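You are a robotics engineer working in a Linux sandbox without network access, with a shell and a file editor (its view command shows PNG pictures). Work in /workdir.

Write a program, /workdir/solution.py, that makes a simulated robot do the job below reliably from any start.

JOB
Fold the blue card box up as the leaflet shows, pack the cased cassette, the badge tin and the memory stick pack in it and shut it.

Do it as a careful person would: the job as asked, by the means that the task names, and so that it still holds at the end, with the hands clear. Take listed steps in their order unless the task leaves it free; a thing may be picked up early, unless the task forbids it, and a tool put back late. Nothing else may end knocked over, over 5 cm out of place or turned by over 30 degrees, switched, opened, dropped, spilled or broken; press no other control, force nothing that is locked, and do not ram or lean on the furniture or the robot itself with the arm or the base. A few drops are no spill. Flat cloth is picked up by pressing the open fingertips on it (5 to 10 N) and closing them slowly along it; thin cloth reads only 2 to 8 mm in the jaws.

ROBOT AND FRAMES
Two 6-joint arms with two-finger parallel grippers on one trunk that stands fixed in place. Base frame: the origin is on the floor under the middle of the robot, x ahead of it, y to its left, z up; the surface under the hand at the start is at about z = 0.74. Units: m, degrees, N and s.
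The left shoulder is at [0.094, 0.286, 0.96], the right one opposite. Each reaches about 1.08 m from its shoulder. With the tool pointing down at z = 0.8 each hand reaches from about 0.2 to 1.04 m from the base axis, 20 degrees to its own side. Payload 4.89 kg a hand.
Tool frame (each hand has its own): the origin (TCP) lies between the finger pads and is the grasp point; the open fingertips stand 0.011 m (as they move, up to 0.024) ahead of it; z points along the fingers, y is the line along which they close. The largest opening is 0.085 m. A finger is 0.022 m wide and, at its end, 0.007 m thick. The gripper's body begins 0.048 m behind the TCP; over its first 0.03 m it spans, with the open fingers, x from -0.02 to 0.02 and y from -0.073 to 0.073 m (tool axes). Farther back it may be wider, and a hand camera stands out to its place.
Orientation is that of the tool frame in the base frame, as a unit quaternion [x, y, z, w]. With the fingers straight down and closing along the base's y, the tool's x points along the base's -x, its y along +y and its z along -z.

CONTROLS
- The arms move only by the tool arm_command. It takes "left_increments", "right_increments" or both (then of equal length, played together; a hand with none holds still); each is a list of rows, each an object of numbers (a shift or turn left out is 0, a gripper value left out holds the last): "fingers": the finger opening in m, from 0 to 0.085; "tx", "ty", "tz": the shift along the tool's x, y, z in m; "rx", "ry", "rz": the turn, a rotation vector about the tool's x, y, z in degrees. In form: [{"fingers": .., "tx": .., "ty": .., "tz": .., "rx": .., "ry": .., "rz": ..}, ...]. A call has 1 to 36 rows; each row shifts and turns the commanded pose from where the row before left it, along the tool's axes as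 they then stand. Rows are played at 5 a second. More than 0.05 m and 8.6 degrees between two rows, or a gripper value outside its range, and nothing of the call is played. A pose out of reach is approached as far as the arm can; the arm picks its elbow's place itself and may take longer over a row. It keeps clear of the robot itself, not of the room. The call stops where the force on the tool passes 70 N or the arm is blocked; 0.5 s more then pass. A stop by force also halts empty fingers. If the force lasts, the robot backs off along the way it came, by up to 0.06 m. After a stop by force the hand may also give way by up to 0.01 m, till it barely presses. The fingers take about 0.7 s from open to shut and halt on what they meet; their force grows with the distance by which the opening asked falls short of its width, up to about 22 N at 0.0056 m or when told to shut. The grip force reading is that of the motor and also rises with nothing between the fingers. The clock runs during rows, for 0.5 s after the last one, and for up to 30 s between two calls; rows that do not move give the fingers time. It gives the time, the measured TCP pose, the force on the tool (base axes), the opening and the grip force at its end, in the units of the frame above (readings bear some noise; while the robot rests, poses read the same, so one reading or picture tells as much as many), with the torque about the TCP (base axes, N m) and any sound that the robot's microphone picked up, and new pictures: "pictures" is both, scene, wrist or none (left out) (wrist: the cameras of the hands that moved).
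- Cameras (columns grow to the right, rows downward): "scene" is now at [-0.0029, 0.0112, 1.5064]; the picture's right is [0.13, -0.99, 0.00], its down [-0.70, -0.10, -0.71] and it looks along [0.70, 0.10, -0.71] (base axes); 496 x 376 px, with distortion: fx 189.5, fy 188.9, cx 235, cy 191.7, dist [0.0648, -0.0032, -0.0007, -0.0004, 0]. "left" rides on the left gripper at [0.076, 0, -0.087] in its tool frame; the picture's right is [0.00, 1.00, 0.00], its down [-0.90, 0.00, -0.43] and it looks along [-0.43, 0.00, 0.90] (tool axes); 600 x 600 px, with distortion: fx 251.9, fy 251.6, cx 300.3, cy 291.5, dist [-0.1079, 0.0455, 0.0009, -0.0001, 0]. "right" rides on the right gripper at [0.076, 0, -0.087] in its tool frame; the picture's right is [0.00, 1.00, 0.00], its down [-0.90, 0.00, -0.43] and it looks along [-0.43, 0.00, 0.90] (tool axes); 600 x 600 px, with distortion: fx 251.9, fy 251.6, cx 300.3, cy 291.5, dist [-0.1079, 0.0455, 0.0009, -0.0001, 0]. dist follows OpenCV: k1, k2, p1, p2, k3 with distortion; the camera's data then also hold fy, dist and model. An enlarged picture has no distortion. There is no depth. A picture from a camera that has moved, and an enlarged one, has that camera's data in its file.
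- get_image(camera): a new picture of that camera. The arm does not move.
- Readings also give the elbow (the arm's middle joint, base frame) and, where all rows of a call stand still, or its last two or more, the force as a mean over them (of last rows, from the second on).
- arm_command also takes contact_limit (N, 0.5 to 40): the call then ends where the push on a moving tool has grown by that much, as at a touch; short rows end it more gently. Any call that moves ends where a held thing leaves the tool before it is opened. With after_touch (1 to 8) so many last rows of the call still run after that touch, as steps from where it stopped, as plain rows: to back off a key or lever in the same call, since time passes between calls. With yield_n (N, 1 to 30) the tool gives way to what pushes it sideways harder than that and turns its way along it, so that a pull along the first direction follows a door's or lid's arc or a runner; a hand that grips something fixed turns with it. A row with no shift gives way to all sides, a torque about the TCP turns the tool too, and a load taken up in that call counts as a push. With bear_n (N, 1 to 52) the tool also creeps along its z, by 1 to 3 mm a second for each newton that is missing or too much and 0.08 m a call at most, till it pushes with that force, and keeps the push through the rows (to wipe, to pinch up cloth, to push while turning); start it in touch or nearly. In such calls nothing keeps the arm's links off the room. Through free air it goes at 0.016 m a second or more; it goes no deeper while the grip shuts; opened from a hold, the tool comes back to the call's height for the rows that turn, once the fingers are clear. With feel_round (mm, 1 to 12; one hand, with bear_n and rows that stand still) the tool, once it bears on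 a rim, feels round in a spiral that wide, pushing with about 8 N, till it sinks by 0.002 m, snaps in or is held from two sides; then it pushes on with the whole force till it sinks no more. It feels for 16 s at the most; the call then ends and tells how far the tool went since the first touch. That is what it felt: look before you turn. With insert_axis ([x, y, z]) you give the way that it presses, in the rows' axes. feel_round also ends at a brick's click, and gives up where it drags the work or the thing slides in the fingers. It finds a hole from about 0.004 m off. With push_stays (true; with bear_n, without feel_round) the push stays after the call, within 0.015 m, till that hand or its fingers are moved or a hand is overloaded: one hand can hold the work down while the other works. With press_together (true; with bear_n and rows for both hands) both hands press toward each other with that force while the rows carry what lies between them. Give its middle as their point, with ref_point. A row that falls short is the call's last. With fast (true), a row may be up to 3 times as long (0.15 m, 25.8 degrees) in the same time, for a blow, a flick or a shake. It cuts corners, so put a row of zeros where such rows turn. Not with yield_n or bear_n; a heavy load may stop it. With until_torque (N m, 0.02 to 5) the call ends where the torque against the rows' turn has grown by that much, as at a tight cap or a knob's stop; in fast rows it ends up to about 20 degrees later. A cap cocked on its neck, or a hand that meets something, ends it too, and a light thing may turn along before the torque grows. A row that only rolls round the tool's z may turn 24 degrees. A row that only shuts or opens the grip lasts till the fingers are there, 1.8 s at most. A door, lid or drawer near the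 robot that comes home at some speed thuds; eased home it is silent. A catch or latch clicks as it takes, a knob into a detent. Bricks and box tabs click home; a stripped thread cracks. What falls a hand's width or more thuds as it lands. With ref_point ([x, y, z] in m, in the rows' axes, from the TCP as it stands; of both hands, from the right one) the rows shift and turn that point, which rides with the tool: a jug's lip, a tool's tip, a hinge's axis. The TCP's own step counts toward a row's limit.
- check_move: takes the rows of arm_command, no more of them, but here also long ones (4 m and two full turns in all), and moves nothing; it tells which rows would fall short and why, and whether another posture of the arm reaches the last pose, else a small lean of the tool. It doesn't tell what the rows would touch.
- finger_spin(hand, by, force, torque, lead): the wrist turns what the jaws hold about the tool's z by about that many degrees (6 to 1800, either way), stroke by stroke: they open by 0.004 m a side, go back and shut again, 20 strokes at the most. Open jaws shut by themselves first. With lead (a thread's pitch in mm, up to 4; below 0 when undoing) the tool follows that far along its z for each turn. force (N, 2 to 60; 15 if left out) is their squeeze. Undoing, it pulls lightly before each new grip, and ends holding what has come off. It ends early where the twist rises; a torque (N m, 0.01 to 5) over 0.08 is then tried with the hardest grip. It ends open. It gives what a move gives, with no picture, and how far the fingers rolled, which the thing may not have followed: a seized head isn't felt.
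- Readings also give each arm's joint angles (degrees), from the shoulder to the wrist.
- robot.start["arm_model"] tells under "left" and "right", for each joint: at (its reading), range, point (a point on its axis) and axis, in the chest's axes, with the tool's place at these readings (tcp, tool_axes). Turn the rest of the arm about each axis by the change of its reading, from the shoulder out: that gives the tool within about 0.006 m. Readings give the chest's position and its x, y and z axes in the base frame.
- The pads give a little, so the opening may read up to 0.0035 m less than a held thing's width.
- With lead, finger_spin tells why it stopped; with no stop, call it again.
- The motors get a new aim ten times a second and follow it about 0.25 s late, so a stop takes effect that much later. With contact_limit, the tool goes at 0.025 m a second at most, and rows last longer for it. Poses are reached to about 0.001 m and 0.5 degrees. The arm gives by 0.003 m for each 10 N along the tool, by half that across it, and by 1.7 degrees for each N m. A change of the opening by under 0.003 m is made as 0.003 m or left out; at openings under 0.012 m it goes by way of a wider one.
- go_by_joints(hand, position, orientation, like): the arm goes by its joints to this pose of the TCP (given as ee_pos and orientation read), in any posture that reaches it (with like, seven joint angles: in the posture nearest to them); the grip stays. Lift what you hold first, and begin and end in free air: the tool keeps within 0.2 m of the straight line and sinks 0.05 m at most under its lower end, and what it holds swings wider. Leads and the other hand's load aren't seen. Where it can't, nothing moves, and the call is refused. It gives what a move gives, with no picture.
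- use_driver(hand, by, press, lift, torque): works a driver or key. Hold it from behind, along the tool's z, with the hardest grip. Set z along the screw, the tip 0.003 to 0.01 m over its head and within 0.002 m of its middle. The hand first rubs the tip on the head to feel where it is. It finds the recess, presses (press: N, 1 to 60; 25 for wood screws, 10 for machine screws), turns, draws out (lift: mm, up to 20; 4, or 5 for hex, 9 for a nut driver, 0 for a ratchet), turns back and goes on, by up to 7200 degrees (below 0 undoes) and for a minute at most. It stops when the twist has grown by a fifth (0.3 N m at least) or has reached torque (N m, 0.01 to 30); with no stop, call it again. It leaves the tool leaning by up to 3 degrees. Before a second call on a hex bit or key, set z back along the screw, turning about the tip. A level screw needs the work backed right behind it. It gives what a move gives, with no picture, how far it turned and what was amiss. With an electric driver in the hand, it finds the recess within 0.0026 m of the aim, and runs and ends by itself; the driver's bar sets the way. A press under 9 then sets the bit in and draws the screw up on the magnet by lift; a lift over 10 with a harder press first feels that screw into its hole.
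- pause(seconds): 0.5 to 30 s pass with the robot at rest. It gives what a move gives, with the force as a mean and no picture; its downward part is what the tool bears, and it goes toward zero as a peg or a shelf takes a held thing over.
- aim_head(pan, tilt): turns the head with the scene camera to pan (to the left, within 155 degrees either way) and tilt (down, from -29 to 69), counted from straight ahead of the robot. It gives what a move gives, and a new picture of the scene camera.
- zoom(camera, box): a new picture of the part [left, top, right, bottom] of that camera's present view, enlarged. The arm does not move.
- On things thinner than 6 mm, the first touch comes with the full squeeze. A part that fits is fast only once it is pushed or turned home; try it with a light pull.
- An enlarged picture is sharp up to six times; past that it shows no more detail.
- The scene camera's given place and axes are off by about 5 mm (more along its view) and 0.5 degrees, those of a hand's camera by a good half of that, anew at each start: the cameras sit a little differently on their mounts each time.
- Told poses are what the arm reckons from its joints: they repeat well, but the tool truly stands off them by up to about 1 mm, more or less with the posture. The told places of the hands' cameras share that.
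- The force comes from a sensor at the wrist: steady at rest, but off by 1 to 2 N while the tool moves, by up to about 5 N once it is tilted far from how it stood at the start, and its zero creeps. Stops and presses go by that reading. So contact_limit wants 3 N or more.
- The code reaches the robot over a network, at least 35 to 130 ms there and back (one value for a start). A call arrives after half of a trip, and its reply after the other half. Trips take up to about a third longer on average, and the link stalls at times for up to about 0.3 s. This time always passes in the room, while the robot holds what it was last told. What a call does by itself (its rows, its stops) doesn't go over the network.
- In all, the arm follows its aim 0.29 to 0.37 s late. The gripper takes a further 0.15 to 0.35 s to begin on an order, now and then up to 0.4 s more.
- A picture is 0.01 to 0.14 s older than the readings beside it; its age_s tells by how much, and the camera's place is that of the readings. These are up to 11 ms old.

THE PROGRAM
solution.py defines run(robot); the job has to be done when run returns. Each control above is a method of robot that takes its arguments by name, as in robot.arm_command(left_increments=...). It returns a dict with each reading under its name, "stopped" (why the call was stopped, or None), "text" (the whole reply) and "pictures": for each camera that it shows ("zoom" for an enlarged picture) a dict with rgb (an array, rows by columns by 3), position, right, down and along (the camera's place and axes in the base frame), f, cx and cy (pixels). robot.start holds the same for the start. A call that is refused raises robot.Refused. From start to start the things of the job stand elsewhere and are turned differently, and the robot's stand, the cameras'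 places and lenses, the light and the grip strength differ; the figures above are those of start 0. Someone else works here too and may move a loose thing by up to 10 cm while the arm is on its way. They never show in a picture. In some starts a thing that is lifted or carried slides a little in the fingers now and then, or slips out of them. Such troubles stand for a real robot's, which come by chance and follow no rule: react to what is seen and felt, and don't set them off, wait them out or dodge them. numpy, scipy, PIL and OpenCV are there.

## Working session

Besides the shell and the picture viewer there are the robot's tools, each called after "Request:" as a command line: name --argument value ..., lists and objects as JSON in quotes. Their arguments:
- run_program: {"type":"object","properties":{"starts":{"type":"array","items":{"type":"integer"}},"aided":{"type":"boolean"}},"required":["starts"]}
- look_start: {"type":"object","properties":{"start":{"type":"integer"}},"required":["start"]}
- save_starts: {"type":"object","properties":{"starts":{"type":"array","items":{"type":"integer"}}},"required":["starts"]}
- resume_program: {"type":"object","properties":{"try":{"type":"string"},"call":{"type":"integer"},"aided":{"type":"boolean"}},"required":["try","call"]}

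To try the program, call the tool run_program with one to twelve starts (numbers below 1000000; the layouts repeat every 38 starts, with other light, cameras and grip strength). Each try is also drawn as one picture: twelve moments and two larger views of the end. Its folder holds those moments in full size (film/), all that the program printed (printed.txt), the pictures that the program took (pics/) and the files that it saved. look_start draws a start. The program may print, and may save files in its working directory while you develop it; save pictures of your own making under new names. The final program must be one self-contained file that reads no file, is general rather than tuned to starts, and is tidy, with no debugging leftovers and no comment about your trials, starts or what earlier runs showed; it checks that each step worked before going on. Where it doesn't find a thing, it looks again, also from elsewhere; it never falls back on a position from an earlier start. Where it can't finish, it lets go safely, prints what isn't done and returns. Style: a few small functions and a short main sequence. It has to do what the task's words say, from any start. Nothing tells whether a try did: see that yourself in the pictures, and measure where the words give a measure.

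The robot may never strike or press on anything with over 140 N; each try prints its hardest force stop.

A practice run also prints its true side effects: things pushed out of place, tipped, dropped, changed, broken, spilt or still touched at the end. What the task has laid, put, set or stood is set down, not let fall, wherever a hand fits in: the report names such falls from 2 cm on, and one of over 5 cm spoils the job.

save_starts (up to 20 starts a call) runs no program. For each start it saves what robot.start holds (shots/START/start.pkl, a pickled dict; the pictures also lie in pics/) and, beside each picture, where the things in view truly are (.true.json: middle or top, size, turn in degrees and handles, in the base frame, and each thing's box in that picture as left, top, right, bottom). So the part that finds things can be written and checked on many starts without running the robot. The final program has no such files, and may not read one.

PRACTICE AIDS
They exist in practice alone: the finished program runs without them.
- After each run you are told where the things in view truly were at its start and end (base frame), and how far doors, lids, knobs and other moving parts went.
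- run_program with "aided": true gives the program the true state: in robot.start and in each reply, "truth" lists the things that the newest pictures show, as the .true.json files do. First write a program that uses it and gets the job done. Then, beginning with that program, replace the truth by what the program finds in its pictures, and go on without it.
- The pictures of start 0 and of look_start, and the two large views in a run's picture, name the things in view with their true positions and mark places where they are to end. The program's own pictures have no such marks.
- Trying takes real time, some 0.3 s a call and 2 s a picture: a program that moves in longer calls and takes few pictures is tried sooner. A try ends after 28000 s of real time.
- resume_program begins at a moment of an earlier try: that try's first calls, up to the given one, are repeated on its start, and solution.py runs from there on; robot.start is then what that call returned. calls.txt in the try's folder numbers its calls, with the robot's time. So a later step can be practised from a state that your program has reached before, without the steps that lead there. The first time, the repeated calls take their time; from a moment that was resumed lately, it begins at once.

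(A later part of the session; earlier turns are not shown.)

Request:
run_program --starts '[79,84,86,124,91,87,88,81,90,85]' --aided true

```text
start 79: the program ran to its end; ended at 1242 s after 611 calls; force stops 0; side effects: none; picture: runs/093_start79/film.png
truly, at the start (base frame, m): blue card box middle [0.732, -0.174, 0.742], turned 161.0 degrees; cased cassette middle [0.784, 0.054, 0.775], turned 34.0 degrees; blue card box inside top [0.732, -0.175, 0.743], turned 161.0 degrees; badge tin middle [0.651, 0.183, 0.749], turned -104.0 degrees; memory stick pack middle [0.663, 0.079, 0.748], turned -23.0 degrees; tape echo mix knob middle [0.7, 0.256, 0.778], turned to 135.0 degrees (shut 0.0, open 270.0); tape echo repeat knob middle [0.7, 0.298, 0.778], turned to 135.0 degrees (shut 0.0, open 270.0); cover nut middle [0.754, 0.34, 0.855], turned -90.0 degrees; head cover middle [0.754, 0.34, 0.827], turned -90.0 degrees; tape echo time knob middle [0.7, 0.34, 0.778], turned to 135.0 degrees (shut 0.0, open 270.0); blue card box right back ear middle [0.587, -0.227, 0.742], turned to 0.0 degrees (shut 90.0, open 0.0); blue card box right front ear middle [0.654, -0.038, 0.742], turned to 0.0 degrees (shut 90.0, open 0.0); blue card box right side middle [0.62, -0.134, 0.742], turned to 0.0 degrees (shut 90.0, open 0.0); blue card box right lid wing middle [0.564, -0.322, 0.743], turned to -0.0 degrees (shut 90.0, open 0.0); blue card box back wall middle [0.699, -0.267, 0.742], turned to 0.4 degrees (shut 90.0, open 0.0); tape echo middle [0.789, 0.34, 0.8], turned -90.0 degrees
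truly, at the end (base frame, m): blue card box middle [0.615, -0.107, 0.741], turned -95.0 degrees; cased cassette middle [0.617, -0.15, 0.751], turned -5.0 degrees; blue card box inside top [0.616, -0.107, 0.743], turned -95.0 degrees; badge tin middle [0.655, -0.07, 0.752], turned -108.0 degrees; memory stick pack middle [0.591, -0.065, 0.751], turned -95.0 degrees; blue card box right lid wing middle [0.609, -0.2, 0.767], turned to 87.6 degrees (shut 90.0, open 0.0); blue card box right side middle [0.606, -0.203, 0.764], turned to 89.8 degrees (shut 90.0, open 0.0); blue card box left side middle [0.623, -0.011, 0.764], turned to 89.9 degrees (shut 90.0, open 0.0); blue card box left lid wing middle [0.625, -0.015, 0.767], turned to 87.6 degrees (shut 90.0, open 0.0); tape echo mix knob middle [0.7, 0.256, 0.778], turned to 135.0 degrees (shut 0.0, open 270.0); blue card box right back ear middle [0.68, -0.184, 0.764], turned to 92.2 degrees (shut 90.0, open 0.0); tape echo repeat knob middle [0.7, 0.298, 0.778], turned to 135.0 degrees (shut 0.0, open 270.0); blue card box left back ear middle [0.693, -0.043, 0.764], turned to 91.6 degrees (shut 90.0, open 0.0); cover nut middle [0.754, 0.34, 0.855], turned -90.0 degrees; blue card box lid middle [0.619, -0.107, 0.784], turned to 91.1 degrees (shut 90.0, open 0.0); head cover middle [0.754, 0.34, 0.827], turned -90.0 degrees
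truly, parts that move: tape echo mix knob turns from 0 (shut) to 270 (open) degrees: 135 at the start, 135 to 135 on the way, 135 at the end; tape echo repeat knob turns from 0 (shut) to 270 (open) degrees: 135 at the start, 135 to 135 on the way, 135 at the end; tape echo time knob turns from 0 (shut) to 270 (open) degrees: 135 at the start, 135 to 135 on the way, 135 at the end; blue card box right back ear turns from 90 (shut) to 0 (open) degrees: 0 at the start, -17.7 to 159.5 on the way, 92.2 at the end; blue card box right front ear turns from 90 (shut) to 0 (open) degrees: 0 at the start, -17.7 to 158 on the way, 89.6 at the end; blue card box right side turns from 90 (shut) to 0 (open) degrees: 0 at the start, 0 to 142.3 on the way, 89.8 at the end; blue card box right lid wing turns from 90 (shut) to 0 (open) degrees: -0 at the start, -0 to 108.7 on the way, 87.6 at the end; blue card box back wall turns from 90 (shut) to 0 (open) degrees: 0.4 at the start, -0.7 to 90.6 on the way, 90.6 at the end

start 84: the program ran to its end; ended at 1269 s after 608 calls; force stops 0; side effects: none; picture: runs/093_start84/film.png
truly, at the start (base frame, m): blue card box middle [0.696, 0.012, 0.742], turned -172.0 degrees; cased cassette middle [0.873, 0.161, 0.775], turned -17.0 degrees; blue card box inside top [0.697, 0.01, 0.743], turned -172.0 degrees; badge tin middle [0.582, 0.262, 0.749], turned -68.0 degrees; memory stick pack middle [0.758, 0.257, 0.748], turned -137.0 degrees; blue card box right back ear middle [0.592, -0.102, 0.741], turned to 0.0 degrees (shut 90.0, open 0.0); blue card box right lid wing middle [0.616, -0.198, 0.742], turned to -0.0 degrees (shut 90.0, open 0.0); blue card box right side middle [0.578, -0.005, 0.742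], turned to 0.0 degrees (shut 90.0, open 0.0); blue card box back wall middle [0.71, -0.086, 0.742], turned to 0.1 degrees (shut 90.0, open 0.0); blue card box right front ear middle [0.564, 0.096, 0.742], turned to -0.0 degrees (shut 90.0, open 0.0); blue card box lid middle [0.723, -0.179, 0.742], turned to 0.6 degrees (shut 90.0, open 0.0); blue card box inner wall middle [0.675, 0.161, 0.742], turned to 0.0 degrees (shut 90.0, open 0.0); tape echo mix knob middle [0.7, 0.406, 0.778], turned to 135.0 degrees (shut 0.0, open 270.0); blue card box wall top middle [0.679, 0.136, 0.742], turned to 0.0 degrees (shut 90.0, open 0.0); tape echo repeat knob middle [0.7, 0.448, 0.778], turned to 135.0 degrees (shut 0.0, open 270.0); blue card box front wall middle [0.682, 0.11, 0.742], turned to -0.0 degrees (shut 90.0, open 0.0)
truly, at the end (base frame, m): blue card box middle [0.616, -0.064, 0.741], turned -92.0 degrees; cased cassette middle [0.623, -0.102, 0.751], turned -3.0 degrees; blue card box inside top [0.617, -0.064, 0.743], turned -92.0 degrees; badge tin middle [0.652, -0.023, 0.752], turned -70.0 degrees; memory stick pack middle [0.59, -0.022, 0.751], turned 87.0 degrees; blue card box right lid wing middle [0.614, -0.156, 0.768], turned to 87.6 degrees (shut 90.0, open 0.0); blue card box right side middle [0.611, -0.16, 0.764], turned to 89.7 degrees (shut 90.0, open 0.0); blue card box left side middle [0.62, 0.033, 0.764], turned to 89.2 degrees (shut 90.0, open 0.0); blue card box left lid wing middle [0.622, 0.029, 0.768], turned to 87.5 degrees (shut 90.0, open 0.0); blue card box right back ear middle [0.686, -0.138, 0.764], turned to 90.0 degrees (shut 90.0, open 0.0); blue card box left back ear middle [0.692, 0.005, 0.764], turned to 90.3 degrees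 (shut 90.0, open 0.0); teal t-shirt middle [0.775, -0.406, 0.766], its own corners (two of the hem, then the upper outer ends) [[0.72, -0.43, 0.746], [0.746, -0.384, 0.742], [0.784, -0.441, 0.741], [0.769, -0.257, 0.753]], the middle of its top edge [0.815, -0.368, 0.742], 20% lying open; blue card box lid middle [0.62, -0.064, 0.785], turned to 90.9 degrees (shut 90.0, open 0.0); blue card box wall top middle [0.542, -0.061, 0.787], turned to 87.2 degrees (shut 90.0, open 0.0); blue card box inner wall middle [0.546, -0.061, 0.765], turned to 91.9 degrees (shut 90.0, open 0.0); blue card box front wall middle [0.539, -0.06, 0.764], turned to 89.3 degrees (shut 90.0, open 0.0)
truly, parts that move: blue card box right back ear turns from 90 (shut) to 0 (open) degrees: 0 at the start, -18.2 to 158.6 on the way, 90 at the end; blue card box right lid wing turns from 90 (shut) to 0 (open) degrees: -0 at the start, -0 to 106.9 on the way, 87.6 at the end; blue card box right side turns from 90 (shut) to 0 (open) degrees: 0 at the start, 0 to 142.5 on the way, 89.7 at the end; blue card box back wall turns from 90 (shut) to 0 (open) degrees: 0.1 at the start, -0.8 to 90.5 on the way, 90.5 at the end; blue card box right front ear turns from 90 (shut) to 0 (open) degrees: -0 at the start, -18.3 to 154.5 on the way, 89.6 at the end; blue card box lid turns from 90 (shut) to 0 (open) degrees: 0.6 at the start, -0.5 to 90.9 on the way, 90.9 at the end; blue card box inner wall turns from 90 (shut) to 0 (open) degrees: 0 at the start, 0 to 151.9 on the way, 91.9 at the end; tape echo mix knob turns from 0 (shut) to 270 (open) degrees: 135 at the start, 135 to 135 on the way, 135 at the end

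start 86: the program ran to its end; ended at 1057 s after 592 calls; force stops 0; side effects: none; picture: runs/093_start86/film.png
truly, at the start (base frame, m): blue card box middle [0.644, -0.154, 0.742], turned -171.0 degrees; cased cassette middle [0.753, 0.019, 0.775], turned -26.0 degrees; blue card box inside top [0.644, -0.156, 0.743], turned -171.0 degrees; badge tin middle [0.546, 0.116, 0.749], turned -11.0 degrees; memory stick pack middle [0.674, 0.127, 0.748], turned -12.0 degrees; cover nut middle [0.654, 0.34, 0.855], turned -90.0 degrees; head cover middle [0.654, 0.34, 0.827], turned -90.0 degrees; tape echo mix knob middle [0.6, 0.256, 0.778], turned to 135.0 degrees (shut 0.0, open 270.0); tape echo repeat knob middle [0.6, 0.298, 0.778], turned to 135.0 degrees (shut 0.0, open 270.0); tape echo time knob middle [0.6, 0.34, 0.778], turned to 135.0 degrees (shut 0.0, open 270.0); tape echo middle [0.689, 0.34, 0.8], turned -90.0 degrees; blue card box right back ear middle [0.541, -0.27, 0.742], turned to 0.0 degrees (shut 90.0, open 0.0); blue card box right lid wing middle [0.566, -0.365, 0.743], turned to -0.0 degrees (shut 90.0, open 0.0); blue card box right side middle [0.526, -0.172, 0.742], turned to -0.0 degrees (shut 90.0, open 0.0); blue card box back wall middle [0.659, -0.252, 0.742], turned to 0.3 degrees (shut 90.0, open 0.0); blue card box lid middle [0.673, -0.345, 0.743], turned to 0.8 degrees (shut 90.0, open 0.0)
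truly, at the end (base frame, m): blue card box middle [0.619, 0.079, 0.742], turned -175.0 degrees; cased cassette middle [0.491, 0.435, 0.775], turned 0.0 degrees; blue card box inside top [0.62, 0.077, 0.743], turned -175.0 degrees; badge tin middle [0.491, 0.561, 0.749], turned -9.0 degrees; memory stick pack middle [0.49, 0.67, 0.748], turned 0.0 degrees; cover nut middle [0.649, 0.356, 0.855], turned -96.0 degrees; head cover middle [0.649, 0.356, 0.827], turned -96.0 degrees; tape echo time knob middle [0.595, 0.362, 0.778], turned to 135.0 degrees (shut 0.0, open 270.0); tape echo middle [0.684, 0.353, 0.8], turned -96.0 degrees; tape echo repeat knob middle [0.591, 0.32, 0.778], turned to 135.0 degrees (shut 0.0, open 270.0); tape echo mix knob middle [0.586, 0.278, 0.778], turned to 135.0 degrees (shut 0.0, open 270.0); cracked pinch roller middle [0.59, 0.53, 0.747], turned -90.0 degrees; blue card box lid flap middle [0.645, -0.203, 0.742], turned to 1.1 degrees (shut 90.0, open 0.0); blue card box inner wall middle [0.606, 0.229, 0.742], turned to -0.0 degrees (shut 90.0, open 0.0); scrap tray middle [0.71, 0.555, 0.753], turned -90.0 degrees; blue card box wall top middle [0.608, 0.203, 0.741], turned to 0.0 degrees (shut 90.0, open 0.0)
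truly, parts that move: tape echo mix knob turns from 0 (shut) to 270 (open) degrees: 135 at the start, 135 to 135 on the way, 135 at the end; tape echo repeat knob turns from 0 (shut) to 270 (open) degrees: 135 at the start, 135 to 135 on the way, 135 at the end; tape echo time knob turns from 0 (shut) to 270 (open) degrees: 135 at the start, 135 to 135 on the way, 135 at the end; blue card box right back ear turns from 90 (shut) to 0 (open) degrees: 0 at the start, 0 to 0.6 on the way, 0.5 at the end; blue card box right lid wing turns from 90 (shut) to 0 (open) degrees: -0 at the start, -0 to 1.3 on the way, 1.1 at the end; blue card box right side turns from 90 (shut) to 0 (open) degrees: -0 at the start, -0 to 1.3 on the way, 0.6 at the end; blue card box back wall turns from 90 (shut) to 0 (open) degrees: 0.3 at the start, -0.6 to 0.5 on the way, -0.1 at the end; blue card box lid turns from 90 (shut) to 0 (open) degrees: 0.8 at the start, -0.1 to 0.8 on the way, 0 at the end
FAILED in bring_blank Trouble('the blank does not follow the fingers')

start 124: the program ran to its end; ended at 1103 s after 605 calls; force stops 0; side effects: none; picture: runs/093_start124/film.png
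truly, at the start (base frame, m): blue card box middle [0.644, -0.154, 0.742], turned -171.0 degrees; cased cassette middle [0.753, 0.02, 0.775], turned -26.0 degrees; blue card box inside top [0.644, -0.156, 0.743], turned -171.0 degrees; badge tin middle [0.546, 0.116, 0.749], turned -11.0 degrees; memory stick pack middle [0.674, 0.127, 0.748], turned -12.0 degrees; blue card box right lid wing middle [0.566, -0.365, 0.743], turned to -0.0 degrees (shut 90.0, open 0.0); blue card box right back ear middle [0.541, -0.27, 0.742], turned to 0.0 degrees (shut 90.0, open 0.0); cover nut middle [0.654, 0.34, 0.855], turned -90.0 degrees; blue card box lid middle [0.673, -0.345, 0.743], turned to 0.8 degrees (shut 90.0, open 0.0); tape echo mix knob middle [0.6, 0.256, 0.778], turned to 135.0 degrees (shut 0.0, open 270.0); blue card box back wall middle [0.659, -0.252, 0.742], turned to 0.3 degrees (shut 90.0, open 0.0); head cover middle [0.654, 0.34, 0.827], turned -90.0 degrees; tape echo repeat knob middle [0.6, 0.298, 0.778], turned to 135.0 degrees (shut 0.0, open 270.0); blue card box lid flap middle [0.687, -0.434, 0.745], turned to -0.0 degrees (shut 90.0, open 0.0); blue card box right side middle [0.526, -0.172, 0.742], turned to -0.0 degrees (shut 90.0, open 0.0); tape echo time knob middle [0.6, 0.34, 0.778], turned to 135.0 degrees (shut 0.0, open 270.0)
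truly, at the end (base frame, m): blue card box middle [0.636, 0.057, 0.742], turned 175.0 degrees; cased cassette middle [0.491, 0.424, 0.775], turned 0.0 degrees; blue card box inside top [0.635, 0.056, 0.743], turned 175.0 degrees; badge tin middle [0.488, 0.546, 0.749], turned -11.0 degrees; memory stick pack middle [0.489, 0.657, 0.748], turned 0.0 degrees; cover nut middle [0.649, 0.357, 0.855], turned -95.0 degrees; head cover middle [0.649, 0.357, 0.827], turned -95.0 degrees; tape echo time knob middle [0.595, 0.361, 0.778], turned to 135.0 degrees (shut 0.0, open 270.0); tape echo middle [0.684, 0.354, 0.8], turned -95.0 degrees; tape echo repeat knob middle [0.591, 0.32, 0.778], turned to 135.0 degrees (shut 0.0, open 270.0); tape echo mix knob middle [0.588, 0.278, 0.778], turned to 135.0 degrees (shut 0.0, open 270.0); blue card box lid flap middle [0.61, -0.224, 0.742], turned to 0.9 degrees (shut 90.0, open 0.0); cracked pinch roller middle [0.59, 0.53, 0.747], turned -90.0 degrees; blue card box inner wall middle [0.649, 0.207, 0.743], turned to 1.2 degrees (shut 90.0, open 0.0); teal t-shirt middle [0.679, -0.569, 0.757], its own corners (two of the hem, then the upper outer ends) [[0.64, -0.606, 0.747], [0.665, -0.572, 0.742], [0.719, -0.621, 0.743], [0.597, -0.387, 0.764]], the middle of its top edge [0.724, -0.523, 0.742], 28% lying open; scrap tray middle [0.71, 0.555, 0.753], turned -90.0 degrees
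truly, parts that move: blue card box right lid wing turns from 90 (shut) to 0 (open) degrees: -0 at the start, -0 to 1.1 on the way, 0.7 at the end; blue card box right back ear turns from 90 (shut) to 0 (open) degrees: 0 at the start, 0 to 0.6 on the way, 0.4 at the end; blue card box lid turns from 90 (shut) to 0 (open) degrees: 0.8 at the start, -0.1 to 1.6 on the way, 0 at the end; tape echo mix knob turns from 0 (shut) to 270 (open) degrees: 135 at the start, 135 to 135 on the way, 135 at the end; blue card box back wall turns from 90 (shut) to 0 (open) degrees: 0.3 at the start, -0.6 to 0.4 on the way, -0.1 at the end; tape echo repeat knob turns from 0 (shut) to 270 (open) degrees: 135 at the start, 135 to 135 on the way, 135 at the end; blue card box lid flap turns from 90 (shut) to 0 (open) degrees: -0 at the start, -0 to 10.1 on the way, 0.9 at the end; blue card box right side turns from 90 (shut) to 0 (open) degrees: -0 at the start, -0 to 1.1 on the way, 0.7 at the end
FAILED in bring_blank Trouble('the blank does not follow the fingers')

start 91: the program ran to its end; ended at 827 s after 440 calls; force stops 0; side effects: none; picture: runs/093_start91/film.png
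truly, at the start (base frame, m): blue card box middle [0.773, -0.111, 0.741], turned 86.0 degrees; cased cassette middle [0.818, 0.088, 0.775], turned 9.0 degrees; blue card box inside top [0.771, -0.111, 0.743], turned 86.0 degrees; badge tin middle [0.777, 0.228, 0.749], turned 110.0 degrees; memory stick pack middle [0.653, 0.109, 0.748], turned -167.0 degrees; blue card box left back ear middle [0.667, -0.223, 0.741], turned to 0.0 degrees (shut 90.0, open 0.0); blue card box left side middle [0.766, -0.23, 0.741], turned to 0.0 degrees (shut 90.0, open 0.0); blue card box left lid wing middle [0.571, -0.207, 0.741], turned to 0.0 degrees (shut 90.0, open 0.0); blue card box back wall middle [0.674, -0.105, 0.741], turned to -0.0 degrees (shut 90.0, open 0.0); teal t-shirt middle [0.725, -0.458, 0.766], its own corners (two of the hem, then the upper outer ends) [[0.67, -0.481, 0.746], [0.695, -0.434, 0.742], [0.734, -0.492, 0.741], [0.723, -0.312, 0.747]], the middle of its top edge [0.764, -0.42, 0.742], 20% lying open; blue card box lid middle [0.58, -0.099, 0.741], turned to 0.0 degrees (shut 90.0, open 0.0); blue card box left front ear middle [0.867, -0.236, 0.741], turned to -0.0 degrees (shut 90.0, open 0.0); blue card box front wall middle [0.872, -0.117, 0.741], turned to -0.0 degrees (shut 90.0, open 0.0); tape echo mix knob middle [0.65, 0.356, 0.778], turned to 135.0 degrees (shut 0.0, open 270.0); blue card box lid flap middle [0.491, -0.093, 0.741], turned to 0.0 degrees (shut 90.0, open 0.0); blue card box wall top middle [0.898, -0.118, 0.741], turned to -0.0 degrees (shut 90.0, open 0.0)
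truly, at the end (base frame, m): blue card box middle [0.621, 0.189, 0.754], turned -92.0 degrees; cased cassette middle [0.538, 0.439, 0.775], turned 0.0 degrees; blue card box inside top [0.623, 0.189, 0.755], turned -92.0 degrees; badge tin middle [0.539, 0.348, 0.749], turned 110.0 degrees; memory stick pack middle [0.538, 0.261, 0.748], turned -179.0 degrees; blue card box left front ear middle [0.55, 0.26, 0.786], turned to 86.4 degrees (shut 90.0, open 0.0); tape echo time knob middle [0.65, 0.44, 0.778], turned to 135.0 degrees (shut 0.0, open 270.0)
truly, parts that move: blue card box left back ear turns from 90 (shut) to 0 (open) degrees: 0 at the start, -16.8 to 155.6 on the way, 90.4 at the end; blue card box left side turns from 90 (shut) to 0 (open) degrees: 0 at the start, 0 to 142 on the way, 84.9 at the end; blue card box left lid wing turns from 90 (shut) to 0 (open) degrees: 0 at the start, 0 to 0.9 on the way, 0.7 at the end; blue card box back wall turns from 90 (shut) to 0 (open) degrees: -0 at the start, -0.8 to 2.3 on the way, 2 at the end; blue card box lid turns from 90 (shut) to 0 (open) degrees: 0 at the start, -0.2 to 1.5 on the way, 1.5 at the end; blue card box left front ear turns from 90 (shut) to 0 (open) degrees: -0 at the start, -16.8 to 156.6 on the way, 86.4 at the end; blue card box front wall turns from 90 (shut) to 0 (open) degrees: -0 at the start, -0.3 to 90.6 on the way, 55.2 at the end; tape echo mix knob turns from 0 (shut) to 270 (open) degrees: 135 at the start, 135 to 135 on the way, 135 at the end
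FAILED in fold_front Trouble('the box is not to be seen in the shape that it should have')

start 87: the program ran to its end; ended at 1241 s after 597 calls; force stops 0; side effects: none; picture: runs/093_start87/film.png
truly, at the start (base frame, m): blue card box middle [0.607, -0.146, 0.741], turned 101.0 degrees; cased cassette middle [0.775, 0.032, 0.775], turned 17.0 degrees; blue card box inside top [0.606, -0.146, 0.743], turned 101.0 degrees; badge tin middle [0.505, 0.098, 0.749], turned -173.0 degrees; memory stick pack middle [0.653, 0.109, 0.748], turned -21.0 degrees; cover nut middle [0.654, 0.34, 0.855], turned -90.0 degrees; head cover middle [0.654, 0.34, 0.827], turned -90.0 degrees; tape echo mix knob middle [0.6, 0.256, 0.778], turned to 135.0 degrees (shut 0.0, open 270.0); tape echo repeat knob middle [0.6, 0.298, 0.778], turned to 135.0 degrees (shut 0.0, open 270.0); blue card box left side middle [0.63, -0.263, 0.741], turned to -0.0 degrees (shut 90.0, open 0.0); blue card box left back ear middle [0.533, -0.281, 0.741], turned to 0.0 degrees (shut 90.0, open 0.0); tape echo time knob middle [0.6, 0.34, 0.778], turned to 135.0 degrees (shut 0.0, open 270.0); tape echo middle [0.689, 0.34, 0.8], turned -90.0 degrees; blue card box left front ear middle [0.73, -0.243, 0.741], turned to -0.0 degrees (shut 90.0, open 0.0); blue card box left lid wing middle [0.435, -0.29, 0.741], turned to 0.0 degrees (shut 90.0, open 0.0); blue card box back wall middle [0.51, -0.164, 0.741], turned to -0.0 degrees (shut 90.0, open 0.0)
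truly, at the end (base frame, m): blue card box middle [0.565, -0.111, 0.741], turned -94.0 degrees; cased cassette middle [0.569, -0.153, 0.751], turned -4.0 degrees; blue card box inside top [0.567, -0.112, 0.743], turned -94.0 degrees; badge tin middle [0.605, -0.073, 0.752], turned -177.0 degrees; memory stick pack middle [0.543, -0.07, 0.751], turned -94.0 degrees; tape echo mix knob middle [0.6, 0.256, 0.778], turned to 135.0 degrees (shut 0.0, open 270.0); blue card box right side middle [0.558, -0.208, 0.764], turned to 89.4 degrees (shut 90.0, open 0.0); blue card box right lid wing middle [0.561, -0.204, 0.767], turned to 87.6 degrees (shut 90.0, open 0.0); blue card box left side middle [0.573, -0.015, 0.764], turned to 89.5 degrees (shut 90.0, open 0.0); blue card box left lid wing middle [0.575, -0.019, 0.767], turned to 87.6 degrees (shut 90.0, open 0.0); blue card box right back ear middle [0.632, -0.188, 0.764], turned to 91.8 degrees (shut 90.0, open 0.0); tape echo repeat knob middle [0.6, 0.298, 0.778], turned to 135.0 degrees (shut 0.0, open 270.0); cover nut middle [0.654, 0.34, 0.855], turned -90.0 degrees; blue card box left back ear middle [0.643, -0.046, 0.764], turned to 90.9 degrees (shut 90.0, open 0.0); head cover middle [0.654, 0.34, 0.827], turned -90.0 degrees; blue card box lid middle [0.57, -0.112, 0.784], turned to 91.5 degrees (shut 90.0, open 0.0)
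truly, parts that move: tape echo mix knob turns from 0 (shut) to 270 (open) degrees: 135 at the start, 135 to 135 on the way, 135 at the end; tape echo repeat knob turns from 0 (shut) to 270 (open) degrees: 135 at the start, 135 to 135 on the way, 135 at the end; blue card box left side turns from 90 (shut) to 0 (open) degrees: -0 at the start, -0 to 143 on the way, 89.5 at the end; blue card box left back ear turns from 90 (shut) to 0 (open) degrees: 0 at the start, -19.5 to 157.1 on the way, 90.9 at the end; tape echo time knob turns from 0 (shut) to 270 (open) degrees: 135 at the start, 135 to 135 on the way, 135 at the end; blue card box left front ear turns from 90 (shut) to 0 (open) degrees: -0 at the start, -19.5 to 155.7 on the way, 89.6 at the end; blue card box left lid wing turns from 90 (shut) to 0 (open) degrees: 0 at the start, -0.1 to 107 on the way, 87.6 at the end; blue card box back wall turns from 90 (shut) to 0 (open) degrees: -0 at the start, -0.9 to 90.6 on the way, 90.6 at the end

start 88: the program ran to its end; ended at 1210 s after 587 calls; force stops 0; side effects: none; picture: runs/093_start88/film.png
truly, at the start (base frame, m): blue card box middle [0.719, -0.168, 0.741], turned 134.0 degrees; cased cassette middle [0.811, 0.052, 0.775], turned -35.0 degrees; blue card box inside top [0.717, -0.169, 0.743], turned 134.0 degrees; badge tin middle [0.564, 0.145, 0.749], turned 3.0 degrees; memory stick pack middle [0.577, 0.05, 0.748], turned -35.0 degrees; cover nut middle [0.704, 0.34, 0.855], turned -90.0 degrees; blue card box lid middle [0.579, -0.301, 0.741], turned to 0.0 degrees (shut 90.0, open 0.0); tape echo mix knob middle [0.65, 0.256, 0.778], turned to 135.0 degrees (shut 0.0, open 270.0); blue card box back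 wall middle [0.647, -0.236, 0.741], turned to -0.0 degrees (shut 90.0, open 0.0); head cover middle [0.704, 0.34, 0.827], turned -90.0 degrees; tape echo repeat knob middle [0.65, 0.298, 0.778], turned to 135.0 degrees (shut 0.0, open 270.0); blue card box left lid wing middle [0.652, -0.382, 0.741], turned to 0.0 degrees (shut 90.0, open 0.0); blue card box left back ear middle [0.73, -0.322, 0.741], turned to 0.0 degrees (shut 90.0, open 0.0); blue card box lid flap middle [0.514, -0.363, 0.741], turned to 0.0 degrees (shut 90.0, open 0.0); tape echo time knob middle [0.65, 0.34, 0.778], turned to 135.0 degrees (shut 0.0, open 270.0); blue card box right lid wing middle [0.501, -0.224, 0.741], turned to 0.0 degrees (shut 90.0, open 0.0)
truly, at the end (base frame, m): blue card box middle [0.574, -0.108, 0.741], turned -94.0 degrees; cased cassette middle [0.576, -0.15, 0.751], turned -5.0 degrees; blue card box inside top [0.576, -0.108, 0.743], turned -94.0 degrees; badge tin middle [0.613, -0.07, 0.752], turned 0.0 degrees; memory stick pack middle [0.551, -0.065, 0.751], turned -93.0 degrees; blue card box right lid wing middle [0.57, -0.201, 0.767], turned to 87.6 degrees (shut 90.0, open 0.0); blue card box right side middle [0.568, -0.205, 0.764], turned to 89.6 degrees (shut 90.0, open 0.0); blue card box left side middle [0.58, -0.012, 0.764], turned to 89.9 degrees (shut 90.0, open 0.0); blue card box left lid wing middle [0.582, -0.016, 0.767], turned to 87.6 degrees (shut 90.0, open 0.0); tape echo mix knob middle [0.65, 0.256, 0.778], turned to 135.0 degrees (shut 0.0, open 270.0); blue card box right back ear middle [0.643, -0.184, 0.764], turned to 90.0 degrees (shut 90.0, open 0.0); tape echo repeat knob middle [0.65, 0.298, 0.778], turned to 135.0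 degrees (shut 0.0, open 270.0); blue card box left back ear middle [0.652, -0.042, 0.764], turned to 90.0 degrees (shut 90.0, open 0.0); cover nut middle [0.704, 0.34, 0.855], turned -90.0 degrees; blue card box lid middle [0.579, -0.108, 0.784], turned to 91.2 degrees (shut 90.0, open 0.0); head cover middle [0.704, 0.34, 0.827], turned -90.0 degrees
truly, parts that move: blue card box lid turns from 90 (shut) to 0 (open) degrees: 0 at the start, -0.4 to 91.2 on the way, 91.2 at the end; tape echo mix knob turns from 0 (shut) to 270 (open) degrees: 135 at the start, 135 to 135 on the way, 135 at the end; blue card box back wall turns from 90 (shut) to 0 (open) degrees: -0 at the start, -0.7 to 90.5 on the way, 90.5 at the end; tape echo repeat knob turns from 0 (shut) to 270 (open) degrees: 135 at the start, 135 to 135 on the way, 135 at the end; blue card box left lid wing turns from 90 (shut) to 0 (open) degrees: 0 at the start, 0 to 104.7 on the way, 87.6 at the end; blue card box left back ear turns from 90 (shut) to 0 (open) degrees: 0 at the start, -19.7 to 153.3 on the way, 90 at the end; blue card box lid flap turns from 90 (shut) to 0 (open) degrees: 0 at the start, 0 to 134.6 on the way, 89.1 at the end; tape echo time knob turns from 0 (shut) to 270 (open) degrees: 135 at the start, 135 to 135 on the way, 135 at the end

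start 81: the program ran to its end; ended at 1138 s after 534 calls; force stops 0; side effects: none; picture: runs/093_start81/film.png
truly, at the start (base frame, m): blue card box middle [0.646, -0.253, 0.742], turned -120.0 degrees; cased cassette middle [0.774, 0.019, 0.775], turned 21.0 degrees; blue card box inside top [0.648, -0.254, 0.744], turned -120.0 degrees; badge tin middle [0.548, 0.044, 0.749], turned -18.0 degrees; memory stick pack middle [0.643, 0.074, 0.748], turned 80.0 degrees; cover nut middle [0.654, 0.34, 0.855], turned -90.0 degrees; head cover middle [0.654, 0.34, 0.827], turned -90.0 degrees; tape echo mix knob middle [0.6, 0.256, 0.778], turned to 135.0 degrees (shut 0.0, open 270.0); tape echo repeat knob middle [0.6, 0.298, 0.778], turned to 135.0 degrees (shut 0.0, open 270.0); tape echo time knob middle [0.6, 0.34, 0.778], turned to 135.0 degrees (shut 0.0, open 270.0); tape echo middle [0.689, 0.34, 0.8], turned -90.0 degrees; blue card box right side middle [0.587, -0.356, 0.742], turned to 0.0 degrees (shut 90.0, open 0.0); blue card box right back ear middle [0.672, -0.406, 0.743], turned to 0.6 degrees (shut 90.0, open 0.0); teal t-shirt middle [0.675, -0.558, 0.766], its own corners (two of the hem, then the upper outer ends) [[0.62, -0.581, 0.746], [0.645, -0.534, 0.742], [0.684, -0.592, 0.741], [0.664, -0.417, 0.749]], the middle of its top edge [0.714, -0.52, 0.742], 20% lying open; blue card box right front ear middle [0.499, -0.305, 0.742], turned to -0.0 degrees (shut 90.0, open 0.0); blue card box right lid wing middle [0.761, -0.446, 0.742], turned to -0.0 degrees (shut 90.0, open 0.0)
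truly, at the end (base frame, m): blue card box middle [0.573, -0.109, 0.741], turned -96.0 degrees; cased cassette middle [0.573, -0.152, 0.751], turned -7.0 degrees; blue card box inside top [0.575, -0.109, 0.743], turned -96.0 degrees; badge tin middle [0.615, -0.073, 0.752], turned -25.0 degrees; memory stick pack middle [0.553, -0.066, 0.751], turned 83.0 degrees; tape echo mix knob middle [0.6, 0.256, 0.778], turned to 135.0 degrees (shut 0.0, open 270.0); blue card box right lid wing middle [0.566, -0.201, 0.767], turned to 87.6 degrees (shut 90.0, open 0.0); blue card box right side middle [0.563, -0.205, 0.764], turned to 89.6 degrees (shut 90.0, open 0.0); blue card box left side middle [0.584, -0.013, 0.764], turned to 89.3 degrees (shut 90.0, open 0.0); blue card box left lid wing middle [0.586, -0.017, 0.767], turned to 87.5 degrees (shut 90.0, open 0.0); blue card box right back ear middle [0.638, -0.188, 0.764], turned to 90.0 degrees (shut 90.0, open 0.0); tape echo repeat knob middle [0.6, 0.298, 0.778], turned to 135.0 degrees (shut 0.0, open 270.0); cover nut middle [0.654, 0.34, 0.855], turned -90.0 degrees; head cover middle [0.654, 0.34, 0.827], turned -90.0 degrees; blue card box left back ear middle [0.654, -0.046, 0.764], turned to 90.0 degrees (shut 90.0, open 0.0); tape echo time knob middle [0.6, 0.34, 0.778], turned to 135.0 degrees (shut 0.0, open 270.0)
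truly, parts that move: tape echo mix knob turns from 0 (shut) to 270 (open) degrees: 135 at the start, 135 to 135 on the way, 135 at the end; tape echo repeat knob turns from 0 (shut) to 270 (open) degrees: 135 at the start, 135 to 135 on the way, 135 at the end; tape echo time knob turns from 0 (shut) to 270 (open) degrees: 135 at the start, 135 to 135 on the way, 135 at the end; blue card box right side turns from 90 (shut) to 0 (open) degrees: 0 at the start, 0 to 144.7 on the way, 89.6 at the end; blue card box right back ear turns from 90 (shut) to 0 (open) degrees: 0.6 at the start, -24.3 to 152.5 on the way, 90 at the end; blue card box right front ear turns from 90 (shut) to 0 (open) degrees: -0 at the start, -24.3 to 153.1 on the way, 89.6 at the end; blue card box right lid wing turns from 90 (shut) to 0 (open) degrees: -0 at the start, -0 to 106.8 on the way, 87.6 at the end; blue card box left front ear turns from 90 (shut) to 0 (open) degrees: 0.1 at the start, -14.4 to 157.9 on the way, 89.6 at the end

start 90: the program ran to its end; ended at 831 s after 408 calls; force stops 0; side effects: none; picture: runs/093_start90/film.png
truly, at the start (base frame, m): blue card box middle [0.667, 0.021, 0.742], turned -168.0 degrees; cased cassette middle [0.788, 0.204, 0.775], turned -3.0 degrees; blue card box inside top [0.667, 0.019, 0.743], turned -168.0 degrees; badge tin middle [0.734, 0.283, 0.749], turned 134.0 degrees; memory stick pack middle [0.885, 0.069, 0.748], turned 95.0 degrees; cover nut middle [0.704, 0.49, 0.855], turned -90.0 degrees; head cover middle [0.704, 0.49, 0.827], turned -90.0 degrees; tape echo mix knob middle [0.65, 0.406, 0.778], turned to 135.0 degrees (shut 0.0, open 270.0); tape echo repeat knob middle [0.65,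 0.448, 0.778], turned to 135.0 degrees (shut 0.0, open 270.0); tape echo time knob middle [0.65, 0.49, 0.778], turned to 135.0 degrees (shut 0.0, open 270.0); blue card box right back ear middle [0.57, -0.099, 0.741], turned to 0.0 degrees (shut 90.0, open 0.0); tape echo middle [0.739, 0.49, 0.8], turned -90.0 degrees; blue card box right lid wing middle [0.599, -0.193, 0.743], turned to -0.0 degrees (shut 90.0, open 0.0); blue card box right side middle [0.55, -0.003, 0.742], turned to 0.0 degrees (shut 90.0, open 0.0); blue card box back wall middle [0.687, -0.076, 0.742], turned to 0.1 degrees (shut 90.0, open 0.0); blue card box lid middle [0.706, -0.168, 0.742], turned to 0.6 degrees (shut 90.0, open 0.0)
truly, at the end (base frame, m): blue card box middle [0.617, 0.239, 0.772], turned -79.0 degrees; cased cassette middle [0.538, 0.602, 0.775], turned 0.0 degrees; blue card box inside top [0.618, 0.239, 0.774], turned -79.0 degrees; badge tin middle [0.54, 0.522, 0.749], turned 136.0 degrees; memory stick pack middle [0.539, 0.423, 0.748], turned 180.0 degrees; blue card box left front ear middle [0.531, 0.284, 0.814], turned to 86.6 degrees (shut 90.0, open 0.0); blue card box left side middle [0.599, 0.325, 0.823], turned to 85.8 degrees (shut 90.0, open 0.0); blue card box inner wall middle [0.527, 0.206, 0.821], turned to 88.8 degrees (shut 90.0, open 0.0); blue card box wall top middle [0.512, 0.208, 0.804], turned to 0.4 degrees (shut 90.0, open 0.0); tape echo time knob middle [0.65, 0.49, 0.778], turned to 135.0 degrees (shut 0.0, open 270.0); tape echo repeat knob middle [0.65, 0.448, 0.778], turned to 135.0 degrees (shut 0.0, open 270.0); cover nut middle [0.704, 0.49, 0.855], turned -90.0 degrees; blue card box front wall middle [0.528, 0.217, 0.786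], turned to 50.2 degrees (shut 90.0, open 0.0)
truly, parts that move: tape echo mix knob turns from 0 (shut) to 270 (open) degrees: 135 at the start, 135 to 135 on the way, 135 at the end; tape echo repeat knob turns from 0 (shut) to 270 (open) degrees: 135 at the start, 135 to 135 on the way, 135 at the end; tape echo time knob turns from 0 (shut) to 270 (open) degrees: 135 at the start, 135 to 135 on the way, 135 at the end; blue card box right back ear turns from 90 (shut) to 0 (open) degrees: 0 at the start, -12.5 to 156.8 on the way, 86.9 at the end; blue card box right lid wing turns from 90 (shut) to 0 (open) degrees: -0 at the start, -0 to 0.7 on the way, 0.6 at the end; blue card box right side turns from 90 (shut) to 0 (open) degrees: 0 at the start, 0 to 140.4 on the way, 87.4 at the end; blue card box back wall turns from 90 (shut) to 0 (open) degrees: 0.1 at the start, -0.3 to 3.7 on the way, 2.1 at the end; blue card box lid turns from 90 (shut) to 0 (open) degrees: 0.6 at the start, -0.2 to 2.5 on the way, 1.9 at the end
FAILED in fold_front Trouble('the box is not to be seen in the shape that it should have')

start 85: the program ran to its end; ended at 548 s after 272 calls; force stops 0; side effects: none; picture: runs/093_start85/film.png
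truly, at the start (base frame, m): blue card box middle [0.646, -0.173, 0.742], turned 162.0 degrees; cased cassette middle [0.687, 0.114, 0.775], turned -18.0 degrees; blue card box inside top [0.645, -0.174, 0.744], turned 162.0 degrees; badge tin middle [0.476, 0.132, 0.749], turned -93.0 degrees; memory stick pack middle [0.803, 0.102, 0.748], turned 52.0 degrees; cover nut middle [0.654, 0.39, 0.855], turned -90.0 degrees; head cover middle [0.654, 0.39, 0.827], turned -90.0 degrees; blue card box left lid wing middle [0.687, -0.393, 0.743], turned to -0.0 degrees (shut 90.0, open 0.0); teal t-shirt middle [0.674, -0.508, 0.767], its own corners (two of the hem, then the upper outer ends) [[0.62, -0.531, 0.746], [0.645, -0.484, 0.742], [0.684, -0.542, 0.741], [0.672, -0.362, 0.748]], the middle of its top edge [0.714, -0.47, 0.742], 20% lying open; tape echo mix knob middle [0.6, 0.306, 0.778], turned to 135.0 degrees (shut 0.0, open 270.0); blue card box left back ear middle [0.727, -0.304, 0.743], turned to -0.0 degrees (shut 90.0, open 0.0); tape echo repeat knob middle [0.6, 0.348, 0.778], turned to 135.0 degrees (shut 0.0, open 270.0); blue card box lid middle [0.585, -0.356, 0.743], turned to -0.0 degrees (shut 90.0, open 0.0); tape echo middle [0.689, 0.39, 0.8], turned -90.0 degrees; tape echo time knob middle [0.6, 0.39, 0.778], turned to 135.0 degrees (shut 0.0, open 270.0); blue card box back wall middle [0.614, -0.267, 0.743], turned to 0.1 degrees (shut 90.0, open 0.0)
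truly, at the end (base frame, m): blue card box middle [0.635, -0.162, 0.742], turned -176.0 degrees; cased cassette middle [0.49, 0.413, 0.775], turned 0.0 degrees; blue card box inside top [0.635, -0.164, 0.743], turned -176.0 degrees; badge tin middle [0.49, 0.326, 0.749], turned -93.0 degrees; memory stick pack middle [0.49, 0.234, 0.748], turned 0.0 degrees; blue card box right lid wing middle [0.541, -0.365, 0.747], turned to 1.1 degrees (shut 90.0, open 0.0); cover nut middle [0.654, 0.39, 0.855], turned -90.0 degrees; tape echo time knob middle [0.6, 0.39, 0.778], turned to 135.0 degrees (shut 0.0, open 270.0); cracked pinch roller middle [0.59, 0.58, 0.747], turned -90.0 degrees; head cover middle [0.654, 0.39, 0.827], turned -90.0 degrees; tape echo repeat knob middle [0.6, 0.348, 0.778], turned to 135.0 degrees (shut 0.0, open 270.0); blue card box right back ear middle [0.524, -0.269, 0.742], turned to 0.4 degrees (shut 90.0, open 0.0)
truly, parts that move: blue card box left lid wing turns from 90 (shut) to 0 (open) degrees: -0 at the start, -6.7 to 1.5 on the way, 0.4 at the end; tape echo mix knob turns from 0 (shut) to 270 (open) degrees: 135 at the start, 135 to 135 on the way, 135 at the end; blue card box left back ear turns from 90 (shut) to 0 (open) degrees: -0 at the start, -0 to 0.5 on the way, 0.4 at the end; tape echo repeat knob turns from 0 (shut) to 270 (open) degrees: 135 at the start, 135 to 135 on the way, 135 at the end; blue card box lid turns from 90 (shut) to 0 (open) degrees: -0 at the start, -1.1 to 3.5 on the way, 2.4 at the end; tape echo time knob turns from 0 (shut) to 270 (open) degrees: 135 at the start, 135 to 135 on the way, 135 at the end; blue card box back wall turns from 90 (shut) to 0 (open) degrees: 0.1 at the start,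 -0.6 to 1.2 on the way, 0.9 at the end; blue card box right lid wing turns from 90 (shut) to 0 (open) degrees: -0 at the start, -0 to 2.7 on the way, 1.1 at the end
FAILED in free_blank Trouble('the shirt does not come off the blank')
```

```bash
cd /workdir; for s in 90 91; do echo "### $s"; sed -n '/== crease_inner/,$p' runs/093_start$s/log.txt | cut -c1-200 | grep -v "^ "; done; echo; sed -n '/== fold_front/,$p' runs/093_start90/full.txt | cut -c1-150 | grep -v "^ " | tail -48
```

```text
### 90
320 == crease_inner_wall t=644
327 look 0.85 604.7,-65.7,-89.7 T(605,-65,-90,0) rfe=89/85 rbe=95/87
340 look 0.88 606.0,-67.2,-90.5 T(606,-67,-91,0) iw=46 rfe=89/85 rbe=95/87
353 look 0.85 606.9,-67.4,-90.5 T(607,-67,-91,0) iw=88 rfe=89/85 rbe=95/87
353 == fold_front t=725
360 look 0.86 575.1,-66.5,-90.0 T(575,-66,-90,0) rfe=89/85 rbe=95/87
374 look 0.88 575.6,-67.0,-90.1 T(576,-66,-90,0) fw=50 rbe=95/87
396 LOOK FAILED 0.00 575.6,-67.0,-90.1 T(639,234,-91,52) fw=90/62 wt=90/-1 iw=90/118
400 LOOK FAILED 0.18 615.6,233.0,-78.0 T(617,239,-79,17) fw=90/50 wt=90/0 ls=90/86
404 LOOK FAILED 0.21 623.6,237.0,-78.0 T(617,239,-79,17) fw=90 wt=90/0 ls=90/86
408 LOOK FAILED 0.16 619.6,237.0,-81.0 T(617,239,-79,17) fw=90/50 wt=90/0 ls=90/86
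408 FAILED Traceback (most recent call last):
<run_path>.Trouble: the box is not to be seen in the shape that it should have

### 91
350 == crease_inner_wall t=646
357 look 0.85 603.7,-116.8,-90.0 T(604,-117,-90,0) rbe=93/86
371 look 0.89 605.0,-118.6,-90.8 T(605,-118,-91,0) iw=46 rbe=93/86
385 look 0.85 606.1,-118.7,-90.8 T(606,-118,-91,0) iw=87 rbe=93/86
385 == fold_front t=726
392 look 0.85 574.6,-115.7,-90.2 T(575,-115,-90,0) rbe=93/86
406 look 0.88 575.1,-115.6,-90.5 T(576,-115,-91,0) fw=51 rbe=93/86
428 LOOK FAILED 0.00 575.1,-115.6,-90.5 T(636,167,-90,25) fw=90/55 wt=90/2 iw=90/98 ls=90/85 rs=90/84 rfe=90/85
432 LOOK FAILED 0.41 627.1,196.4,-93.0 T(621,189,-92,4) fw=90
436 LOOK FAILED 0.39 627.1,196.4,-93.0 T(621,189,-92,4) fw=90
440 LOOK FAILED 0.40 627.1,196.4,-93.0 T(621,189,-92,4) fw=90
440 FAILED Traceback (most recent call last):
<run_path>.Trouble: the box is not to be seen in the shape that it should have


356 slide:1065 L[-259,-3,169]F[2,-0,0]w0 R[95,-41,14]F[0,0,-0]w3 
357 grip:134 L[-259,-3,169]F[2,-1,0]w0 R[95,-41,15]F[0,0,-0]w40 
358 lift:157 L[-257,31,169]F[2,-1,0]w0 R[97,-9,120]F[-1,0,-0]w40 
359 step_aside:617 L[-260,1,170]F[2,-0,-0]w0 R[260,0,170]F[-1,-1,0]w0 
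360 look 0.86 575.1,-66.5,-90.0 T(575,-66,-90,0) rfe=89/85 rbe=95/87
361 stroke:1223 L[0,-176,108]F[1,2,1]w0 R[15,54,90]F[0,-3,1]w0 
362 stroke:1224 L[0,-145,-16]F[1,2,2]w0 R[15,54,89]F[0,-3,1]w0 
363 press:149 L[0,-145,-15]F[1,2,2]w0 R[15,53,14]F[-0,-3,2]w0 
364 push:144 L[0,-146,-15]F[1,2,2]w0 R[15,54,5]F[1,-9,26]w0 
365 push:144 L[-0,-145,-15]F[1,2,2]w0 R[15,54,4]F[1,-9,33]w0 
366 push:144 L[-0,-145,-15]F[1,2,2]w0 R[15,54,4]F[1,-9,35]w0 
367 stroke:1226 L[0,-83,36]F[1,-2,0]w0 R[15,56,4]F[1,-3,34]w0 
369 stroke:1229 L[0,-147,29]F[2,1,0]w0 R[15,56,4]F[1,-3,34]w0 
370 stroke:1231 L[0,-146,29]F[2,1,0]w0 R[15,53,11]F[-0,-3,1]w0 
371 lift:157 L[0,-147,121]F[2,1,0]w0 R[15,53,11]F[0,-4,0]w0 
372 lift:157 L[0,-147,121]F[2,1,0]w0 R[15,54,118]F[-0,-4,1]w0 
373 step_aside:617 L[-260,0,170]F[1,-0,0]w0 R[259,-0,170]F[-1,0,0]w0 
374 look 0.88 575.6,-67.0,-90.1 T(576,-66,-90,0) fw=50 rbe=95/87
375 roll_in:1252 L[-16,-88,106]F[1,1,1]w80 R[16,54,90]F[1,-4,1]w0 
376 press:149 L[-16,-88,106]F[1,2,1]w80 R[16,54,15]F[-0,-3,1]w0 
377 push:144 L[-16,-89,107]F[1,2,0]w80 R[16,54,4]F[2,-9,27]w0 
378 push:144 L[-16,-89,107]F[1,2,1]w80 R[17,55,4]F[2,-11,31]w0 
379 push:144 L[-16,-89,107]F[1,2,0]w80 R[17,55,4]F[2,-9,36]w0 
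380 roll_in:1254 L[-16,-83,42]F[2,1,1]w80 R[17,55,4]F[2,-9,36]w0 
381 roll_in:1255 L[-16,-46,50]F[3,-1,-1]w71 R[16,55,4]F[2,-8,36]w0 
383 roll_in:1256 L[-16,-70,21]F[-1,3,13]w43 R[16,57,5]F[2,-4,34]w0 
384 roll_in:1259 L[-16,-70,21]F[-2,1,15]w43 R[15,55,30]F[0,-3,0]w0 
385 roll_in:1260 L[-16,-70,21]F[-2,2,13]w43 R[66,-73,76]F[1,-3,2]w0 
386 press:149 L[-16,-70,21]F[-2,1,15]w43 R[66,-74,63]F[2,-3,2]w0 
387 push:144 L[-16,-70,21]F[-0,3,12]w43 R[66,-74,53]F[-1,-9,31]w0 
388 push:144 L[-16,-69,21]F[-1,3,12]w44 R[66,-73,53]F[1,-11,42]w0 
389 push:144 L[-16,-69,20]F[-0,5,11]w44 R[66,-73,53]F[2,-11,47]w0 
390 grip:134 L[-16,-69,20]F[3,3,-1]w44 R[65,-72,53]F[2,-10,48]w0 
391 lift:157 L[-16,-72,110]F[1,0,-0]w43 R[66,-74,36]F[1,-3,2]w0 
392 roll_in:1264 L[-16,-72,109]F[1,1,1]w43 R[66,-73,64]F[1,-4,1]w0 
393 lift:157 L[-16,-72,120]F[1,-0,-0]w43 R[66,-73,64]F[1,-4,1]w0 
394 lift:157 L[-16,-72,119]F[1,-0,-0]w43 R[65,-74,119]F[2,-3,1]w0 
395 step_aside:617 L[-261,-0,172]F[1,0,-0]w43 R[261,0,170]F[-1,-1,-0]w0 
396 LOOK FAILED 0.00 575.6,-67.0,-90.1 T(639,234,-91,52) fw=90/62 wt=90/-1 iw=90/118
397 stand_off:610 L[-565,-276,300]F[1,1,-0]w85 R[434,-274,301]F[-1,0,-1]w85 
400 LOOK FAILED 0.18 615.6,233.0,-78.0 T(617,239,-79,17) fw=90/50 wt=90/0 ls=90/86
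401 stand_off:610 L[-327,-254,301]F[2,1,-0]w85 R[652,-461,301]F[-1,1,-1]w85 
404 LOOK FAILED 0.21 623.6,237.0,-78.0 T(617,239,-79,17) fw=90 wt=90/0 ls=90/86
405 stand_off:610 L[-325,-261,299]F[2,0,-0]w85 R[653,-469,300]F[-0,0,-1]w85 
408 LOOK FAILED 0.16 619.6,237.0,-81.0 T(617,239,-79,17) fw=90/50 wt=90/0 ls=90/86
408 FAILED Traceback (most recent call last):
<run_path>.Trouble: the box is not to be seen in the shape that it should have
```

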